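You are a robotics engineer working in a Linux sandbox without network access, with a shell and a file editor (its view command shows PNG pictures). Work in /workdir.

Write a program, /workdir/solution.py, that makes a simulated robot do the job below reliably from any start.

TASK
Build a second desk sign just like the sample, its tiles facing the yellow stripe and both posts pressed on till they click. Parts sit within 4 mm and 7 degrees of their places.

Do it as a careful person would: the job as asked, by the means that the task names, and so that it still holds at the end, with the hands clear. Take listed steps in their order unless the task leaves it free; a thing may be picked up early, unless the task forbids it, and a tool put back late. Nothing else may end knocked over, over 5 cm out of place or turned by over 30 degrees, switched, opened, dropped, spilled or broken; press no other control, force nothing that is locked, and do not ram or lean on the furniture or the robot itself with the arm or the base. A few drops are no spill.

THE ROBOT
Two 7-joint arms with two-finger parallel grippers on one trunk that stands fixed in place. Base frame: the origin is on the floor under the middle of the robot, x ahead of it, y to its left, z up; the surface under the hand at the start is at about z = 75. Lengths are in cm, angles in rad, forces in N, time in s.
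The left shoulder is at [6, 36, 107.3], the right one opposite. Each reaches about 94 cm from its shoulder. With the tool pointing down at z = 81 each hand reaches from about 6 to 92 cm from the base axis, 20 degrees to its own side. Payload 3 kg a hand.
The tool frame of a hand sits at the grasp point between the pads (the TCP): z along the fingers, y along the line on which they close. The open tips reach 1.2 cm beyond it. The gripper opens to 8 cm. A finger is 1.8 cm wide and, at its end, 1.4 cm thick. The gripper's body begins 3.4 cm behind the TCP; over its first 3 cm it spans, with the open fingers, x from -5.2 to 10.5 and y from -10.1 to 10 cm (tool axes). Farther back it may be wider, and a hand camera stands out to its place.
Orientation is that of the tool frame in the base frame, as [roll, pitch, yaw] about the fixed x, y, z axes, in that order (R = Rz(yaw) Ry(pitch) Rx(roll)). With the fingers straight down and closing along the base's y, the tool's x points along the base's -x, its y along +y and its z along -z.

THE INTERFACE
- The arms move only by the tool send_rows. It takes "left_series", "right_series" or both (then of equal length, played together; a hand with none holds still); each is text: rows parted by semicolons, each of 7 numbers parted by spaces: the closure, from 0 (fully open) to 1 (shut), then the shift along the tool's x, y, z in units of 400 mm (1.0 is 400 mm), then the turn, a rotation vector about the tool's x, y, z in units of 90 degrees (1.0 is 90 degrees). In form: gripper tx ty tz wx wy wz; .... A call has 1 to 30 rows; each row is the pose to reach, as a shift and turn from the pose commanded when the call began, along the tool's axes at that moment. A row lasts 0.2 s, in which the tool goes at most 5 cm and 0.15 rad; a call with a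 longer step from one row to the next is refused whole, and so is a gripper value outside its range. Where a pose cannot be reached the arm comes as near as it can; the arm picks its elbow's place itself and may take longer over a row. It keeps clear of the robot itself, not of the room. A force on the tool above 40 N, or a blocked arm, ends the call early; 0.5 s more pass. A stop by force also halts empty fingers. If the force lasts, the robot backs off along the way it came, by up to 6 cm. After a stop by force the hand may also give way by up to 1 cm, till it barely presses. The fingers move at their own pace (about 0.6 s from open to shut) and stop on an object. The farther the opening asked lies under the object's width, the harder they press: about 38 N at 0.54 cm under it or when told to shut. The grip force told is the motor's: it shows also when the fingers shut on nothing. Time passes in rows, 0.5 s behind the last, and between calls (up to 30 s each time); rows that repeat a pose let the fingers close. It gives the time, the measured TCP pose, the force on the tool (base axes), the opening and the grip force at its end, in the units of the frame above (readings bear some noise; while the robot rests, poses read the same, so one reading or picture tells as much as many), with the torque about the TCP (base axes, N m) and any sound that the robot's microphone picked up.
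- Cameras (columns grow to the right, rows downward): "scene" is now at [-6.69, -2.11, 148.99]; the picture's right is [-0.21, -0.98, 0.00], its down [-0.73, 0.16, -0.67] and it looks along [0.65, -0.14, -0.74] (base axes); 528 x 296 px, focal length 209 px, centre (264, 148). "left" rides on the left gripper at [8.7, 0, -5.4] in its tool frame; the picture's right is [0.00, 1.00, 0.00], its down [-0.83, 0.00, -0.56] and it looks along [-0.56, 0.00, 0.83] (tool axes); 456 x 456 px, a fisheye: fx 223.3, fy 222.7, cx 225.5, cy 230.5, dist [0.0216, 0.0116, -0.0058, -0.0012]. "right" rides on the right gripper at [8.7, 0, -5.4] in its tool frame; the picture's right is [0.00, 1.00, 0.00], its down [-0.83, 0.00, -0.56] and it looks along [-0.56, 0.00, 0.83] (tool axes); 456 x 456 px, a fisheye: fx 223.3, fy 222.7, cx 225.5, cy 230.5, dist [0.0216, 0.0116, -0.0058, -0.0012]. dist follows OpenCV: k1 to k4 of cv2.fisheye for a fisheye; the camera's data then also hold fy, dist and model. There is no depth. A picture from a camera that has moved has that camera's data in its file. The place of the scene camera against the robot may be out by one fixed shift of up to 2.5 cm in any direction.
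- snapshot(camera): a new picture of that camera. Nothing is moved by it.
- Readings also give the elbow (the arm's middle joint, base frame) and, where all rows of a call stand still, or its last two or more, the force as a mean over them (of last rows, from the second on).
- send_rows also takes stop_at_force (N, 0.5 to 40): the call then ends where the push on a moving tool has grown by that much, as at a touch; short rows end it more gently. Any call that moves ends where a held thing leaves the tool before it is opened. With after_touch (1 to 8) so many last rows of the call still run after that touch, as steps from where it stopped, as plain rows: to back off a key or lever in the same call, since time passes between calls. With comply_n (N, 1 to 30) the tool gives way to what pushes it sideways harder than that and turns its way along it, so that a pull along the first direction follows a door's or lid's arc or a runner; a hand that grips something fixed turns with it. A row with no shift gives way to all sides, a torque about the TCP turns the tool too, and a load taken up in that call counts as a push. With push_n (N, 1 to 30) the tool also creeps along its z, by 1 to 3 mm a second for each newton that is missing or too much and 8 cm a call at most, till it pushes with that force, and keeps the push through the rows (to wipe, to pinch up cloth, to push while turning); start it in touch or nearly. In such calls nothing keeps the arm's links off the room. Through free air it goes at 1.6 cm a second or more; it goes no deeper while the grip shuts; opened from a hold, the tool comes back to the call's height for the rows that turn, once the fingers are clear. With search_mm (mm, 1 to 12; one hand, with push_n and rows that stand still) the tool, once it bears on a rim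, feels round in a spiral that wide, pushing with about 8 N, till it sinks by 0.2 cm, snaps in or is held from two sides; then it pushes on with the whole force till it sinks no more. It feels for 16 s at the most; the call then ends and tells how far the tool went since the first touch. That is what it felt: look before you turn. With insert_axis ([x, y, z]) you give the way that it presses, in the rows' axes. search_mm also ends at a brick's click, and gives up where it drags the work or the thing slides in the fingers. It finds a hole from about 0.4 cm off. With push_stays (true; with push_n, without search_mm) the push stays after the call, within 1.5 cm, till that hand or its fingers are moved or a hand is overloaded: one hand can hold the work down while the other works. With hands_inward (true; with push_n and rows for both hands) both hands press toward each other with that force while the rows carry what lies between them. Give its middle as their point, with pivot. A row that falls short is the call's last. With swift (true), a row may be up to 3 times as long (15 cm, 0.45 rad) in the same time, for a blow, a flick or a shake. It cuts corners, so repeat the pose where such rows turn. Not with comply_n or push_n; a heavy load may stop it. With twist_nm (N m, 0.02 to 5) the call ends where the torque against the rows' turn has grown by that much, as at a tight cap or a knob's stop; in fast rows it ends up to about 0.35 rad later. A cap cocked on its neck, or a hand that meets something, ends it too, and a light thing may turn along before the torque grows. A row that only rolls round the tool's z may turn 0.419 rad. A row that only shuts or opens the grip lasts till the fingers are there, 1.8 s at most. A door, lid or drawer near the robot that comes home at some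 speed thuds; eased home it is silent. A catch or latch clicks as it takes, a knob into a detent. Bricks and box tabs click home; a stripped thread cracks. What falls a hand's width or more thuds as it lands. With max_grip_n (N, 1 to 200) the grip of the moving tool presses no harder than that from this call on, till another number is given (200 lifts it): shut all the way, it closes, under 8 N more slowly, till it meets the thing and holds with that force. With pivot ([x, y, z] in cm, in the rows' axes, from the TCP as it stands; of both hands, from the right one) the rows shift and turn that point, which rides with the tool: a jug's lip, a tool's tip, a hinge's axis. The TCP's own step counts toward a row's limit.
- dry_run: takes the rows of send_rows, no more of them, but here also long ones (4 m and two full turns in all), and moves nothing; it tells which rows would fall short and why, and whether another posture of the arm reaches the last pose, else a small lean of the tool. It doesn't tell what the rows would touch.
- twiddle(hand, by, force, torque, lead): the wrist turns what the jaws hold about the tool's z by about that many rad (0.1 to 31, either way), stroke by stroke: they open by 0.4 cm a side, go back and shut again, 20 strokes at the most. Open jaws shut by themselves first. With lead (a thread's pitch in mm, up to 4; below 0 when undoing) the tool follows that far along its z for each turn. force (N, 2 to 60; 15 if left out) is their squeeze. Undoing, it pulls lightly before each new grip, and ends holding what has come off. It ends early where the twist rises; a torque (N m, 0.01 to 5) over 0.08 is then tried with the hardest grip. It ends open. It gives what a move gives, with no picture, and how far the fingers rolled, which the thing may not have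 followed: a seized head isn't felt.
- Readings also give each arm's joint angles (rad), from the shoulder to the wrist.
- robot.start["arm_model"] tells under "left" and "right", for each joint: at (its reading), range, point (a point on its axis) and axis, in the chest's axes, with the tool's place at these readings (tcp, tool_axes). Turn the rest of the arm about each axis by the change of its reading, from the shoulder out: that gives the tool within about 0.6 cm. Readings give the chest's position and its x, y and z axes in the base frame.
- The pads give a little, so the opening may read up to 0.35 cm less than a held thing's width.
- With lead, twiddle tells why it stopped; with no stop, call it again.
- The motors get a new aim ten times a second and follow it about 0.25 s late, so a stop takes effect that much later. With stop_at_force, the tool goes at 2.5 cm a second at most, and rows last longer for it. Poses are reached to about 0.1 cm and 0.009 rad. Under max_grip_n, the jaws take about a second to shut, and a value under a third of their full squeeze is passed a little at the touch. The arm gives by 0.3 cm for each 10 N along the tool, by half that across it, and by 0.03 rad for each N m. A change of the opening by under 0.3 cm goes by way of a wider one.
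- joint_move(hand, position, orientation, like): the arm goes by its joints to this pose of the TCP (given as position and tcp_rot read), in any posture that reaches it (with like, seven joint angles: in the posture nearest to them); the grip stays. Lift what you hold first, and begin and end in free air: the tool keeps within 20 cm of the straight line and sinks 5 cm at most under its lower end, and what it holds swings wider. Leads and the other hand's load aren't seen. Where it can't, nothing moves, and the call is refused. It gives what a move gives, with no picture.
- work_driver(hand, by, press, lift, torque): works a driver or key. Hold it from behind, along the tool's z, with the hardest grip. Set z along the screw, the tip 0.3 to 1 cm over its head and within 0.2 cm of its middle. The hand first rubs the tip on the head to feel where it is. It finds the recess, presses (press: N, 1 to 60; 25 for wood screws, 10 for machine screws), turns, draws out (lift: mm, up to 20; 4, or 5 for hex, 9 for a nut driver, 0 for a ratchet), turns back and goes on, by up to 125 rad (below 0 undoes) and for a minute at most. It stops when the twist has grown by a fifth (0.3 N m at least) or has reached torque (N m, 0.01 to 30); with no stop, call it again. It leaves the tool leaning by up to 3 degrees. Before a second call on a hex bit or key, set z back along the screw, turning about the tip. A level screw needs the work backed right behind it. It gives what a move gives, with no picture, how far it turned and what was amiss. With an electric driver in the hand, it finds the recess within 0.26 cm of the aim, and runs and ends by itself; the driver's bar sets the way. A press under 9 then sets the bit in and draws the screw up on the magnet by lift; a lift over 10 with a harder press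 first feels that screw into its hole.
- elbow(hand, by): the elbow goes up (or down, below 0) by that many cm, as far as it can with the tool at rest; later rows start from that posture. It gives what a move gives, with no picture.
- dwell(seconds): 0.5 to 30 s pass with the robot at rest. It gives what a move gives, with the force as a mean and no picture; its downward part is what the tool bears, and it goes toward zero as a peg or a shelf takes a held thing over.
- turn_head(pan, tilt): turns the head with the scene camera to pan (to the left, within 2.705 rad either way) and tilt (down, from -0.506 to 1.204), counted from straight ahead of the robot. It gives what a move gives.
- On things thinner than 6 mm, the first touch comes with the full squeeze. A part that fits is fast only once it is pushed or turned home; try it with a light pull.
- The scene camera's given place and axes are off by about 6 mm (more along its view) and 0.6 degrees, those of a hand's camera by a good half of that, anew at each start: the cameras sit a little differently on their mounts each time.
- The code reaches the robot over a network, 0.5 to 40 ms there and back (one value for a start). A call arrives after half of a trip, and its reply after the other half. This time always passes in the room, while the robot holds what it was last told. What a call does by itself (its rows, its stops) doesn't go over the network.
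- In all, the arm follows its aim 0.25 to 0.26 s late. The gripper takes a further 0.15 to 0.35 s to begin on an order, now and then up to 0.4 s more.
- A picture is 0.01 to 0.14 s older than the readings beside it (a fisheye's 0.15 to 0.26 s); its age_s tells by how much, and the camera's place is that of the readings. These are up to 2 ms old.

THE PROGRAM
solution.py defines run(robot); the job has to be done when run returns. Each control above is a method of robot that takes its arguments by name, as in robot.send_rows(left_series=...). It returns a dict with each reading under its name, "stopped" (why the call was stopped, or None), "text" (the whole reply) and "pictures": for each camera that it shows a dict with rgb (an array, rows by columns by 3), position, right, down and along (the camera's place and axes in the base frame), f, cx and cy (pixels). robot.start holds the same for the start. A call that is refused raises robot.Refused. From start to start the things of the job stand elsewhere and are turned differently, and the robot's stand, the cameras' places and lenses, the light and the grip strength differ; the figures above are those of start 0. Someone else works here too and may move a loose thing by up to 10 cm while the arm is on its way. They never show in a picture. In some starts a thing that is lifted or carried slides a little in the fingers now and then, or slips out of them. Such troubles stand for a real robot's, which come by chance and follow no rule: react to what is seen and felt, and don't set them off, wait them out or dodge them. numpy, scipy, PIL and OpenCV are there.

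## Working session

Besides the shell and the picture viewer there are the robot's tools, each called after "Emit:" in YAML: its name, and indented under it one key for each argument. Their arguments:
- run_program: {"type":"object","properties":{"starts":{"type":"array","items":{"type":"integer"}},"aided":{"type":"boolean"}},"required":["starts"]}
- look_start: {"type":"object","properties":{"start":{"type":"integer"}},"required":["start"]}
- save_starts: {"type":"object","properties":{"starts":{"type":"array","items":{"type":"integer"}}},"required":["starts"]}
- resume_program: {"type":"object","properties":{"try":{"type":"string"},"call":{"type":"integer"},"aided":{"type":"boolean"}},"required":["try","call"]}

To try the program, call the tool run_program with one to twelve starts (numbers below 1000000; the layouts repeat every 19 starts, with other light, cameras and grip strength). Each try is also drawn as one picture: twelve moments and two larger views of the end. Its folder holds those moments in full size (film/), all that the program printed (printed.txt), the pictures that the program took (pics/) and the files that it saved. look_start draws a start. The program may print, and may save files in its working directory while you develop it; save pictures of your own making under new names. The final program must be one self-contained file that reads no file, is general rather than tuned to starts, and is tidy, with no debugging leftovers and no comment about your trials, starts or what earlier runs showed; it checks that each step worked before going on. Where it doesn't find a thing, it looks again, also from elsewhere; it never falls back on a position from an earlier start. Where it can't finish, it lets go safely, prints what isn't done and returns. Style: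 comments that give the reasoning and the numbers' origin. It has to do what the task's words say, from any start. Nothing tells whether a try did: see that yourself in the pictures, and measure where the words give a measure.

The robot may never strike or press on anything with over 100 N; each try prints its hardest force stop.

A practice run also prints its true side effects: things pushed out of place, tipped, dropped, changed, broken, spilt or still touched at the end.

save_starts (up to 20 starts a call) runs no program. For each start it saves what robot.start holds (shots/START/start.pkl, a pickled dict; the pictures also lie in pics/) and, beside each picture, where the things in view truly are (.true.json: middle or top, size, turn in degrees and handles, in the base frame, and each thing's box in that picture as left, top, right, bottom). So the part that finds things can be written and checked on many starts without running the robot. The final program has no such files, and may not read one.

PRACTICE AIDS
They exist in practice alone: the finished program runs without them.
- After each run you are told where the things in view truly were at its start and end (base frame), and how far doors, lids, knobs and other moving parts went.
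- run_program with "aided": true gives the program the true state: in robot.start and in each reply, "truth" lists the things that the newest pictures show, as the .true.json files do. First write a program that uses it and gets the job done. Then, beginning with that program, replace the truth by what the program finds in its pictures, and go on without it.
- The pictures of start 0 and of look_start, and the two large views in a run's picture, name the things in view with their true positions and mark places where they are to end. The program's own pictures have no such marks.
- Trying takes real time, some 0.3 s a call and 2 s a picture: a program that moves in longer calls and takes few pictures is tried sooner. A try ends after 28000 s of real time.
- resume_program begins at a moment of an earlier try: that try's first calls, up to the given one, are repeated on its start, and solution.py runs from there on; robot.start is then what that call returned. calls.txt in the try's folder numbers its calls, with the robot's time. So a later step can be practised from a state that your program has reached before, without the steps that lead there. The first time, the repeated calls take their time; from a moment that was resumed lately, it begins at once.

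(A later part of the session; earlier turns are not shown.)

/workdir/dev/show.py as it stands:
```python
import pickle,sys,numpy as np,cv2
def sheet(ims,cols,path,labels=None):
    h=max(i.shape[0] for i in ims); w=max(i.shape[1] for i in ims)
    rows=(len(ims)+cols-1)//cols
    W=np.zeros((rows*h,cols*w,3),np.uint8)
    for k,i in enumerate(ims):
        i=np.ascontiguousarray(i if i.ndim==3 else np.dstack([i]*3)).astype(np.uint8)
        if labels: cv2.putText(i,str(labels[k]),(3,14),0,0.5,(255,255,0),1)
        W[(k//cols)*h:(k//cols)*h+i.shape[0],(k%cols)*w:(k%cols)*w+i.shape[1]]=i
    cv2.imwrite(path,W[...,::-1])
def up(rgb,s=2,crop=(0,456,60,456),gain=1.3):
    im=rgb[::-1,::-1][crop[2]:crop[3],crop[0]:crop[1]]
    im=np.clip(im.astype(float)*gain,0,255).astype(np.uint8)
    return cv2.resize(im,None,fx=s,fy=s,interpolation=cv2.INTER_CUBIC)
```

```bash
cd /workdir/dev; cat m4_find.py
```

```text
# --------------------------------------------------------------------------
# The foot. Its frame lies on the desk under its middle: x along the slot, to the right
# for one who reads the sign, and y away from the stripe.
# --------------------------------------------------------------------------

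STRIPE = np.array([0.0, -2.17, 1.0])
STUD_X = 9.9
LEVEL_FREEDOM = np.array([2.0, 2.0, 0.0, 0.0, 0.0, 0.1])


def stripe_outlines(eye):
    lines = loop(STRIPE + np.array([[-9.98, 0.68, 0], [9.98, 0.68, 0], [9.98, -0.68, 0], [-9.98, -0.68, 0]]))
    # From behind, the ridge hides the stripe's inner edge. The short ends get more points.
    hidden = eye[1] > -1.2 + 0.2 * (eye[2] - 2)
    return [Outline("yellow", lines[2:3] if hidden else lines[::2], 0.6), Outline("yellow", lines[1::2], 0.25)]


def slot_outlines(eye):
    return [Outline("metal", [([-8.5, y, 2], [8.5, y, 2]) for y in (-0.65, 0.65, 1.2)]
                    + [([-10, 3.2, 1], [10, 3.2, 1])], 1.0)]


def find_stripes(views):
    """Poses of the feet whose yellow stripes (20 x 1.4 cm) show at nearly full length."""
    plan, guesses = Plan(WORK_LOW, WORK_HIGH, 0.2), []
    for view in views:
        # The stripe's yellow is about 0.85, that of wood 0.4.
        yellow, seen = view.sample(view.shades["yellow"], plan.at(DESK + 1))
        yellow = seen & (yellow > 0.55)
        labels, count = ndimage.label(yellow)
        for i in range(count):
            xy = plan.xy[labels == i + 1]
            if len(xy) < 60:
                continue
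            # Lettering cuts the stripe in two, so take in all the yellow on this piece's line.
            for _ in range(2):
                way = np.linalg.svd(xy - xy.mean(0), full_matrices=False)[2][0]
                off = plan.xy[yellow] - xy.mean(0)
                xy = plan.xy[yellow][(np.abs(off @ way) < 16) & (np.abs(off @ [way[1], -way[0]]) < 1.1)]
            along = xy @ way
            if 17 < np.ptp(along) < 22 and 0.4 < len(xy) * plan.cell ** 2 / np.ptp(along) < 1.9:
                middle = xy.mean(0) + way * ((along.min() + along.max()) / 2 - along.mean())
                guesses.append((abs(np.ptp(along) - 20) + gap(view.camera.p, middle) / 20, middle, bearing(way)))
    feet = []
    for _, middle, yaw in sorted(guesses, key=first):
        if all(gap(foot.out(STRIPE), middle) > 4 for foot in feet):
            sides = [Pose.level([*middle, DESK + 1], y) * Pose(-STRIPE) for y in (yaw, yaw + np.pi)]
            feet.append(max(sides, key=lambda foot: ridge_evidence(views, foot)))
    return feet


def ridge_evidence(views, foot):
    """How much lengthwise pattern there is where this pose has the ridge, its slot and any
    tiles; on the stripe's other side there is plain desk."""
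    x, y = np.meshgrid(np.arange(-8.5, 9), np.arange(-0.9, 1.6, 0.1), indexing="ij")
    points, evidence = foot.out(np.dstack([x, y, 0 * x + 2])), []
    for view in views:
        values, seen = view.sample(view.shades["metal"], points)
        if seen.all(1).sum() > 6 and gap(view.camera.p, foot.p) < 32:
            across = np.median(values[seen.all(1)], axis=0)
            evidence.append(min(np.abs(np.diff(across)).sum(), 1.0) + 2 * max(0, 0.6 - across.mean()))
    return np.mean(evidence or [0])


def tiles_stand_in(views, foot):
    """How dark the four tile places of a foot look (0 for desk, 0.7 for tiles)."""
    x, z = np.meshgrid(np.arange(-8.5, 9), [2.8, 4.0, 5.2])
    points = foot.out(np.dstack([x, 0 * x, z]))
    facing = [view for view in views if abs(unit(foot.into(view.camera.p))[1]) > 0.35]
    return np.nanmean(np.r_[mean_over(facing or views, lambda view: view.shades["dark"], points).ravel(), 0])


# --------------------------------------------------------------------------
# Posts and tiles: dark convex bodies. A post's frame is in the middle of its black body,
# z toward the pin. A tile's is in its middle, with the foot's axes once it is in place.
# --------------------------------------------------------------------------

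HALF = {"post": np.array([0.8, 0.8, 1.8]), "tile": np.array([2.2, 0.4, 2.8]), "rail": np.array([11.2, 1.1, 0.8])}
BODY = {"post": np.r_[ring(1.8 * EZ, 0.8), ring(-1.8 * EZ, 0.8)], "tile": corners(-HALF["tile"], HALF["tile"])}
BOARD = 1.2  # the height of the post board, and of the tile holder's floor

# Points that must look dark: on a tile, those clear of its print and of the holder's slot.
CORE = {"post": np.array([[x, y, z] for x, y in ((0.4, 0), (-0.4, 0), (0, 0.4), (0, -0.4)) for z in (-1.3, 0, 1.3)]),
        "tile": np.array([[x, 0, z] for x in (-1.8, 1.8) for z in (-1.4, 0, 1.2, 2.3)] + [[-0.6, 0, 2.3], [0.6, 0, 2.3]])}
RIM = {"post": np.r_[ring(EZ, 1.5, 6), ring(-EZ, 1.5, 6), [2.9 * EZ, -2.9 * EZ]],
       "tile": np.array([[x, y, z] for x in (-1.5, 1.5) for y in (-1.2, 1.2) for z in (-1, 2)]
                        + [[x, 0, z] for x in (-2.9, 2.9) for z in (-1, 0.5, 2)] + [[x, 0, 3.5] for x in (-1.5, 1.5)])}


class Part:
    def __init__(self, kind, pose, score=1.0):
        self.kind, self.pose, self.score = kind, pose, score

    @property
    def upright(self):
        return self.pose.R[2, 2] > 0.97

    @property
    def bottom(self):
        return self.pose.out(BODY[self.kind])[:, 2].min()

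    def outlines(self, eye):
        if self.kind == "tile" and self.upright and 0.5 < self.bottom - DESK < 1.7:
            # It stands in a slot, which hides its lowest centimetre.
            lines = silhouette(np.maximum(BODY["tile"], [-9, -9, -1.6]), eye)
            return [Outline("dark", [(a, b) for a, b in lines if max(a[2], b[2]) > 0])]
        return [Outline("dark", silhouette(BODY[self.kind], eye))]

    def refine(self, views, reaches=(6, 4, 2.5, 1.5)):
        """Fit the pose anew; the score tells how well the outline and the dark inside agree."""
        views = nearest(views, self.pose.p, 6)
        if len(views) < 2:
            self.score = 0.0
            return self
        freedom = [1, 1, 0, 0, 0, 0.3] if self.upright else [1, 1, 1, 0.2, 0.2, 0.2]
        self.pose = fit(views, self.pose, self.outlines, freedom, reaches)
        inside = np.nan_to_num(mean_over(views, lambda view: view.black, self.pose.out(CORE[self.kind]))).mean()
        self.score = support(views, self.pose, self.outlines) * min(1, inside / 0.8) ** 2
        if not -0.3 < self.bottom - DESK < 2.5:
            self.score *= 0.5
        return self


def nearest(views, point, count):
    """The closest views that have a point in sight."""
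    showing = [view for view in views if view.sees(view.project(point))]
    return sorted(showing, key=lambda view: np.linalg.norm(view.camera.p - point))[:count]


# How a part may rest: its turn from upright, the height of what it rests on, and into how
# many steps half a turn about the vertical is parted for the first guess.
STANDING_POST = [(0 * EZ, 0, 1), (0 * EZ, BOARD, 1)]
LYING_POST = [(np.pi / 2 * EX, 0, 8), (np.pi / 2 * EX, BOARD, 8)]
HELD_TILE = [(0 * EZ, BOARD, 24)]
FALLEN_TILE = [(np.pi / 2 * EX, 0, 12), (np.pi / 2 * EX, BOARD, 12), (np.pi / 2 * EY, 0, 12), (0 * EZ, 0, 24)]


def find_dark_parts(views, kind, rests, low, high, allowed=lambda xy: True):
    """Posts or tiles in a region, the best first. Space that looks dark from all sides gives
    first guesses; each is then fitted to the pictures and must earn its score there."""
    plan, levels = Plan(low, high, 0.3), np.arange(DESK - 1.2, DESK + 8.5, 0.4)
    hull = np.array([np.nan_to_num(mean_over(views, lambda view: view.black, plan.at(z), 2)) if z > DESK
                     else np.zeros(plan.shape) for z in levels]) ** 2
    seeds = plan.at(0)[(hull.max(0) > 0.5) & allowed(plan.xy)]

    def filled(points):
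        level = np.clip(np.rint((points[:, 2] - levels[0]) / 0.4).astype(int), 0, len(levels) - 1)
        return hull[(level, *plan.cells(seeds[:, None] + points))].mean(1)

    guesses = []
    for tip, floor, count in rests:
        rest = Pose((DESK + floor + np.abs(turn(tip)[2]) @ HALF[kind]) * EZ, turn(tip))
        poses = [Pose.level(0 * EZ, yaw) * rest for yaw in np.arange(count) * np.pi / count]
        merit = np.array([filled(pose.out(CORE[kind])) - 0.7 * filled(pose.out(RIM[kind])) for pose in poses])
        taken = []
        for i in np.argsort(-merit.max(0)):
            if merit[:, i].max() < 0.3:
                break
            if all(gap(seeds[i], other) > 1.5 for other in taken):
                taken.append(seeds[i])
                guesses.append((merit[:, i].max(), Pose(seeds[i]) * poses[merit[:, i].argmax()]))
    guesses.sort(key=first, reverse=True)
    parts = []
    for part in sorted((Part(kind, pose).refine(views) for _, pose in guesses[:80]), key=lambda part: -part.score):
        if part.score > 0.3 and all(np.linalg.norm(part.pose.p - other.pose.p) > HALF[kind][2] for other in parts):
            parts.append(part)
    return parts


def pin_up(views, post):
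    """Turn a lying post's frame so that z points at the end with the pin, which is shiny: a
    narrow streak on the axis, lighter or darker than both of its sides."""
    def pin(sign):
        on, streaks = np.array([[0, 0, sign * z] for z in (2.2, 2.6, 3.0, 3.4)]), []
        for view in nearest(views, post.pose.p, 6):
            eye = unit(post.pose.into(view.camera.p))
            # From the other end the body would hide these points.
            if sign * eye[2] > -0.35:
                aside = 0.6 * unit(np.cross(eye, EZ))
                left, middle, right = (view.sample(view.shades["metal"], post.pose.out(on + k * aside))[0] for k in (-1, 0, 1))
                streaks += list(np.abs(middle - np.median([left, middle, right], axis=0)))
        return np.mean(streaks or [0.05])

    if pin(-1) > pin(1):
        post.pose = post.pose.nudged([0, 0, 0, np.pi, 0, 0])


# --------------------------------------------------------------------------
# The print on the tiles
# --------------------------------------------------------------------------

PLACES = (-6.75, -2.25, 2.25, 6.75)  # along the 18 cm slot
SEATED = 3.8                         # height of a tile's middle in the foot

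# A grid over the print, 1 mm fine, from the underline to above the figures.
FACE = np.array([[[x, -0.4, z] for x in np.arange(-20, 21) / 10] for z in np.arange(22, -21, -1) / 10])
HALF_TURNS = [Pose(0 * EZ, turn(np.pi * axis)) for axis in (0 * EZ, EZ, EY, EX)]


def faces(views, pose):
    """The front of a tile as the two views that resolve it best show it. White and yellow
    print are both light in red."""
    shown = []
    for view in views:
        uv = view.project(pose.out(FACE))
        if pose.into(view.camera.p)[1] < -2 and view.sees(uv[8:]).all():
            stretch = np.linalg.svd([uv[0, -1] - uv[0, 0], uv[-1, 0] - uv[0, 0]])[1][1]
            shown.append((stretch, cv2.GaussianBlur(1 - pick_up(view.shades["dark"], uv), (0, 0), 1.0)))
    shown.sort(key=first, reverse=True)
    return [face for stretch, face in shown[:2] if stretch > max(10, 0.7 * shown[0][0])]


def likeness(these, those, top):
    """The best correlation of two sets of faces, allowing a shift of 3 mm. Rows above `top`
    are left out."""
    return max([cv2.matchTemplate(a[top - 3:], b[top:-3, 3:-3], cv2.TM_CCOEFF_NORMED).max()
                for a in these for b in those if a.std() > 0.04] or [0])


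def facing_front(views, pose, print_, top=3):
    """Of the four ways to lay a frame in a tile, the one that shows this print upright."""
    scored = [(likeness(faces(views, pose * flip), print_, top), pose * flip) for flip in HALF_TURNS]
    return max(scored, key=first)


def tiles_for(views, sample, tiles):
    """The tile for each place of the sample, from left to right, and how well they match."""
    # The sample's rail hides its tiles from 1 cm above their middle (row 12) upward.
    prints = [faces(views, sample * Pose([x, 0, SEATED])) for x in PLACES]
    scores = np.array([[[likeness(faces(views, tile.pose * flip), print_, 12) for flip in HALF_TURNS[:2]]
                        for tile in tiles] for print_ in prints])
    chosen = []
    for place, i in zip(*linear_sum_assignment(-scores.max(2))):
        tile = Part("tile", tiles[i].pose * HALF_TURNS[scores[place, i].argmax()], scores[place, i].max())
        tile.print = faces(views, tile.pose)
        chosen.append(tile)
    return chosen


# --------------------------------------------------------------------------
# The rail. Its frame is in its middle, x along it, z along its two holes.
# --------------------------------------------------------------------------

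BODY["rail"] = corners(-HALF["rail"], HALF["rail"])


class Rail(Part):
    def __init__(self, pose):
        super().__init__("rail", pose)

    def outlines(self, eye):
        """The long edges, the short ones and the holes of the faces that are turned to the eye."""
        half, lines = HALF["rail"], [[], [], []]
        for a, b in ((a, b) for a in BODY["rail"] for b in BODY["rail"] if np.sum(a != b) == 1 and np.all(a <= b)):
            # A face seen at a grazing angle is too narrow to show two edges.
            if np.any((a == b) & (eye * np.sign(a) - half > 0.15 * np.linalg.norm(eye - (a + b) / 2 * [0, 1, 1]))):
                lines[int(a[0] == b[0])].append((a, b))
        top = np.sign(eye[2])
        for x in (-STUD_X, STUD_X):
            hole = np.array([x, 0, top * half[2]])
            if top * unit(eye - hole)[2] > 0.3:
                lines[2] += loop(ring(hole, 0.4, 12)[::int(top)])
        return [Outline(shade, group, spacing)
                for shade, group, spacing in zip(("metal", "metal", "dark"), lines, (0.8, 0.3, 1)) if group]

    def refine(self, views, reaches=(5, 3, 2, 1.5)):
        views = nearest(views, self.pose.p, 6)
        if len(views) < 2:
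            self.score = 0.0
            return self
        self.pose = fit(views, self.pose, self.outlines, [1, 1, 1, 0.02, 0.08, 0.08], reaches)
        # The ends and the holes tell the rail from other long edges, so each group counts alike.
        groups = [support(views, self.pose, lambda eye: self.outlines(eye)[i:i + 1]) for i in range(3)]
        self.groups = groups
        self.score = np.mean(groups) * (1 if -0.3 < self.bottom - DESK < 2.5 else 0.5)
        return self


def groove_evidence(views, pose):
    """Lengthwise bands on the rail's +z face, in the view that faces it best. The groove makes
    them; the plain face only shades off evenly."""
    x, y = np.meshgrid(np.arange(-8, 8.1, 0.5), np.linspace(-0.8, 0.8, 17), indexing="ij")
    points, best = pose.out(np.dstack([x, y, 0 * x + HALF["rail"][2]])), (0, None)
    for view in views:
        values, seen = view.sample(view.shades["metal"], points)
        eye = pose.into(view.camera.p)
        if seen.all(1).sum() > 12:
            across = np.median(values[seen.all(1)], axis=0)
            bands = np.std(across - np.polyval(np.polyfit(y[0], across, 2), y[0])) / across.mean()
            best = max(best, (eye[2] / (eye @ eye), bands), key=first)
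    return best[1]


def find_rails(views, low, high, allowed):
    """Rails in a region, the best first. A guess is two long parallel edges with grey between."""
    plan, guesses = Plan(low, high, 0.2), []
    for top in (1.6, 2.3, 2.9, 3.6):
        points, edges, grey, count = plan.at(DESK + top), 0, 0, 0
        for view in views:
            rgb, seen = view.sample(view.rgb, points)
            seen = seen & (np.linalg.norm(points - view.camera.p, axis=-1) < 48)
            slope = np.gradient(rgb[..., 1])
            # With its angle doubled, a slope points the same way whichever side is lighter.
            slope = (slope[0] + 1j * slope[1]) ** 2
            edges = edges + seen * slope / (np.abs(slope) + 0.025 ** 2)
            grey = grey + seen * ((np.ptp(rgb, axis=-1) < 0.2) & (rgb[..., 1] > 0.5))
            count = count + seen
        edges, grey = edges / (count + 1), grey / np.maximum(count, 1) * allowed(plan.xy)
        size = int(np.hypot(*plan.shape))
        for yaw in np.radians(np.arange(0, 180, 2)):
            # Look at the plan turned so that this direction runs down its rows.
            M = turn(yaw * EZ)[1::-1, 1::-1]
            M = np.c_[M, np.array(plan.shape[::-1]) / 2 - M @ [size / 2, size / 2]]
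            layers = np.dstack([(-edges * np.exp(-2j * yaw)).real, grey]).astype(np.float32)
            layers = cv2.blur(cv2.warpAffine(layers, M, (size, size), flags=cv2.WARP_INVERSE_MAP + cv2.INTER_LINEAR), (1, 111))
            for reach, R in ((5.5, np.eye(3)), (4, turn(np.pi / 2 * EX))):
                rim = [np.roll(layers[..., 0], -int(np.floor(k * reach)), axis=1) for k in (1, -1)]
                merit = (np.minimum(*rim) + 0.25 * sum(rim)) * layers[..., 1] ** 2
                row, column = np.unravel_index(merit.argmax(), merit.shape)
                xy = plan.low + plan.cell * (M @ [column, row, 1])[::-1]
                z = DESK + top - np.abs(R[2]) @ HALF["rail"]
                if z > DESK + 0.7:
                    guesses.append((merit.max(), Pose.level([*xy, z], yaw) * Pose(0 * EZ, R)))
    guesses.sort(key=first, reverse=True)
    return sorted((Rail(pose).refine(views) for _, pose in guesses[:24]), key=lambda rail: -rail.score)
```

```bash
cd /workdir/dev; cat ex6.py; cat data.py
```

```text
import pickle
def run(robot):
    out=open('out.txt','w'); log=[]; truth={}; track=[]
    def P(*a): print(*a,file=out); out.flush()
    np.set_printoptions(precision=2,suppress=True)
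    class R2:
        start=robot.start
        def __getattr__(s,k):
            def f(**kw):
                r=getattr(robot,k)(**kw); seen={}
                for t in r.get('truth',[]): seen.setdefault(t['name'],[]).append(t)
                for n,T in seen.items():
                    if n!='sign post' or len(T)==2 or n not in truth: truth[n]=T
                    else:
                        old=truth[n]; j=np.argmin([gap(o['centre'],T[0]['centre']) for o in old]); truth[n]=[T[0]]+[o for i,o in enumerate(old) if i!=j or (len(old)==1 and gap(o['centre'],T[0]['centre'])>3)]
                track.append((k,state[0],{a:b for a,b in r.items() if a not in('pictures','text')}))
                return r
            return f
    state=['']; rb=R2(); H={n:Hand(rb,n) for n in('left','right')}; L,Rr=H['left'],H['right']
    def look(h,tag):
        v=h.look(); log.append(dict(tag=tag,hand=h.name,raw=v.raw,tool=(v.tool.p,v.tool.R),opening=v.opening,truth=pickle.loads(pickle.dumps(truth))))
    def park(h): h.move(h.stance.at_height(max(h.stance.p[2],95))); h.move(Stance([42,42*h.side,104],0))
    def at(h,p,yaw,pitch=0):
        for k in range(12):
            s=Stance(p+unit((h.shoulder-p)*FLAT)*2*k,yaw,pitch)
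            if h.reaches(s): return s
    def T(n,i=0): t=truth[n][i]; return np.array(t['centre']),np.radians(t['yaw']),t['tilt']
    def carry(h,s,via,tag):
        try:
            h.move(s.at_height(88)); look(h,tag); h.move(via); look(h,tag); h.move(s.at_height(88)); return True
        except Trouble as e:
            P(tag,e,h.read('time_s')); st=state[0]; rb.dwell(seconds=1.5); p=h.stance.p.copy(); h.closure=0; state[0]='dropped'
            for d in (0,1.5,-1.5):
                y=bearing(p-h.shoulder)+d; q=at(h,p*FLAT+92*EZ,y)
                if q: h.move(q); look(h,'dropped '+st[5:])
            P([(t['centre'],t['yaw'],t['tilt']) for t in truth[st[5:]]]); return False
    def rel(h,yaw,p):
        return min((yaw,yaw+np.pi),key=lambda y:abs(h.near_yaw(p,y)-h.near_yaw(p,bearing(p-h.shoulder)-.3*h.side)))
    try:
        park(L); park(Rr); state[0]='survey'
        for h in (Rr,L):
            for x,y,yaw in ((56,30,0),(74,28,.5),(74,6,-.3),(56,5,-.9)):
                h.move(at(h,np.array([x,y*h.side,103.]),yaw*h.side*1.0,0.25)); look(h,'survey')
            park(h)
        c,a,_=T('sign foot'); state[0]='cal'
        for h in (L,Rr):
            az=bearing(c-h.shoulder)
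            for yaw,pitch,fw in ((1.3,0,3),(0,-.35,-3),(-1.3,0,3),(-2.7,.2,4)):
                y=az+yaw*h.side; s=at(h,c*FLAT+fw*heading(y)+89*EZ,y,pitch)
                if s: h.move(s); look(h,'cal')
            if h is L:
                state[0]='holder'; c2,a2,_=T('tile holder'); n=heading(a2+np.pi/2)
                for fw in (-7,1):
                    h.move(at(h,c2*FLAT+fw*n+89*EZ,a2+np.pi/2)); look(h,'holder')
                for name in ('number two tile','number four tile','number eight tile','arrow tile'):
                    state[0]='to '+name; p,a2,tilt=T(name); s=Stance(p*FLAT+88*EZ,a2)
                    if not h.reaches(s): continue
                    h.closure=.6; h.move(s); look(h,'over '+name); p,a2,tilt=T(name); s=Stance(p*FLAT+84*EZ,a2); h.move(s); look(h,'near '+name)
                    if gap(T(name)[0],p)>.3 or tilt>5: continue
                    h.move(s.at_height(80.4)); look(h,'at '+name); h.set_opening(0); look(h,'grip '+name); state[0]='hold '+name
                    if not carry(h,s,Stance([60,0,88],a2+.7),'held '+name): continue
                    if h.read('opening')>.4: h.move(s.at_height(83)); h.move(s.at_height(80.3),pace=.3,guard=3)
                    state[0]='free'; h.set_opening(2.5); h.move(s.at_height(89))
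                h.closure=0; park(h)
        h=Rr; state[0]='sample'; c,a,_=T('sample sign'); n=heading(a+np.pi/2)
        s=at(h,c*FLAT-[14,0,0]+91*EZ,bearing(n+EX),-.15); h.move(s); look(h,'sample')
        for i,t in enumerate(list(truth['sign post'])):
            state[0]='to post'; p=np.array(t['centre']); y=bearing(p-h.shoulder); h.closure=.4
            s=at(h,p*FLAT+89*EZ,y+1.0); h.move(s); look(h,'post'); s=at(h,p*FLAT+86*EZ,y); h.move(s); look(h,'post')
            now=min(truth['sign post'],key=lambda q:gap(q['centre'],p))
            if gap(s.p,now['centre'])>.3 or now['tilt']>5 or gap(p,T('sample sign')[0])<22: continue
            z=p[2]-.1; h.move(s.at_height(z)); look(h,'at post'); h.set_opening(0); look(h,'grip post'); state[0]='hold sign post'
            if not carry(h,s,Stance([60,-5,88],y+.7),'held post'): continue
            if h.read('opening')>.4: h.move(s.at_height(z+1)); h.move(s.at_height(z-.1),pace=.2,guard=3)
            state[0]='free'; h.set_opening(4); h.move(s.at_height(89))
        state[0]='to rail'; c,a,tilt=T('top rail'); h.closure=0; y=rel(h,a,c)
        for dy,fw in ((-np.pi/2,0),(np.pi/2,0),(0,3)):
            s=at(h,c*FLAT+fw*heading(y+dy)+89*EZ,y+dy)
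            if s: h.move(s); look(h,'rail')
        c,a,tilt=T('top rail'); y=rel(h,a,c); s=Stance(c*FLAT+88*EZ,y)
        if h.reaches(s) and gap(c,T('sample sign')[0])>18:
            h.closure=.55; h.move(s); z=c[2]+.7; h.move(s.at_height(z+4))
            if not h.move(s.at_height(z),pace=.4,guard=4):
                h.set_opening(0); look(h,'grip rail'); state[0]='hold top rail'; ok=carry(h,s,Stance([60,-5,88],y+.5),'held rail')
                if ok and h.read('opening')>.4: h.move(s.at_height(z+2)); h.move(s.at_height(z),pace=.2,guard=3)
                state[0]='free'; h.set_opening(4)
            h.move(s.at_height(92)); look(h,'end')
    except Exception as e:
        import traceback; P(traceback.format_exc()[-400:])
    pickle.dump(log,open('log.pkl','wb')); pickle.dump(track,open('track.pkl','wb'))
import pickle,sys,glob,time,os
sys.path.insert(0,'/workdir/dev')
from show import *
def src(*mods): return ''.join(open(f).read() for m in mods for f in glob.glob('/workdir/dev/m%d_*.py'%m))
RUNS={}
for d in sorted(glob.glob('/workdir/runs/01[012]_start*')):
    n=int(d.split('start')[1])
    if n!=19: RUNS[n%19]=d
START=pickle.load(open('/workdir/shots/0/start.pkl','rb'))
LENS={k:START['pictures']['left'][k] for k in('f','fy','cx','cy','dist')}
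class FakeHand:
    def __init__(s,name): s.name=name; s.camera_fix=np.zeros(6)
    def measured(s): return s.pose
    def read(s,k): return s.opening
def load(G,k,tags=None):
    log=pickle.load(open((RUNS[k] if isinstance(k,int) else k)+'/log.pkl','rb')); H={n:FakeHand(n) for n in('left','right')}; V=[]
    for l in log:
        if tags and not any(l['tag'].startswith(t) for t in tags): continue
        h=H[l['hand']]; h.pose=G['Pose'](*l['tool']); h.opening=l['opening']
        v=G['View'](dict(LENS,rgb=l['raw']),h); v.tag=l['tag']; v.truth=l['truth']; V.append(v)
    return V,H
np.set_printoptions(precision=2,suppress=True,linewidth=180)
def TP(v,name,i=0):
    t=v.truth[name][i]; return Pose.level(t['centre'],np.radians(t['yaw']))
def loadc(k,tags=None):
    V,H=load(globals(),k,tags); c=pickle.load(open('/workdir/dev/cal.pkl','rb'))[k]
    for n in H: H[n].camera_fix=c[n]
    return V
def overlay(v,items,centre,half=60,s=4):
    c=v.project(centre).round().astype(int); im=np.clip(np.pad(v.rgb,((200,200),(200,200),(0,0)))*170,0,255).astype(np.uint8)
    c=np.clip(c,-100,550); im=cv2.resize(im[c[1]+200-half:c[1]+200+half,c[0]+200-half:c[0]+200+half],None,fx=s,fy=s,interpolation=cv2.INTER_CUBIC)
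    for pose,outl,col in items:
        for o in outl(pose.into(v.camera.p)):
            for u in (v.project(pose.out(o.points))-c+half+.5)*s-.5: cv2.circle(im,tuple(int(round(a)) for a in u),1,col,-1)
    return im
def sample_pose(k):
    T=pickle.load(open(RUNS[k]+'/log.pkl','rb'))[-1]['truth']; t=T['sample sign'][0]; return Pose.level([*t['centre'][:2],75],np.radians(t['yaw']))
def true_parts(k,V):
    T=V[7]; f=TP(T,'sign foot'); foot=Part('foot',Pose(f.p-[0,0,1.5],f.R)); r=T.truth['top rail'][0]
    rail=Rail(TP(T,'top rail')*Pose([0,0,0],turn(np.pi/2*EX*(r['tilt']>80)))).refine(V); posts=[]
    for t in T.truth['sign post']:
        c=np.array(t['centre'])
        if t['tilt']<5: posts.append(Part('post',Pose(c-[0,0,.9])))
        else: p=find_dark_parts(V,'post',LYING_POST,c-4,c+4)[0]; pin_up(V,p); posts.append(p)
    tiles=[Part('tile',TP(T,n)) for n in ('number two tile','number four tile','number eight tile','arrow tile','number three tile','number six tile') if n in T.truth]
    return foot,Part('sample',sample_pose(k)),rail,posts,tiles
```

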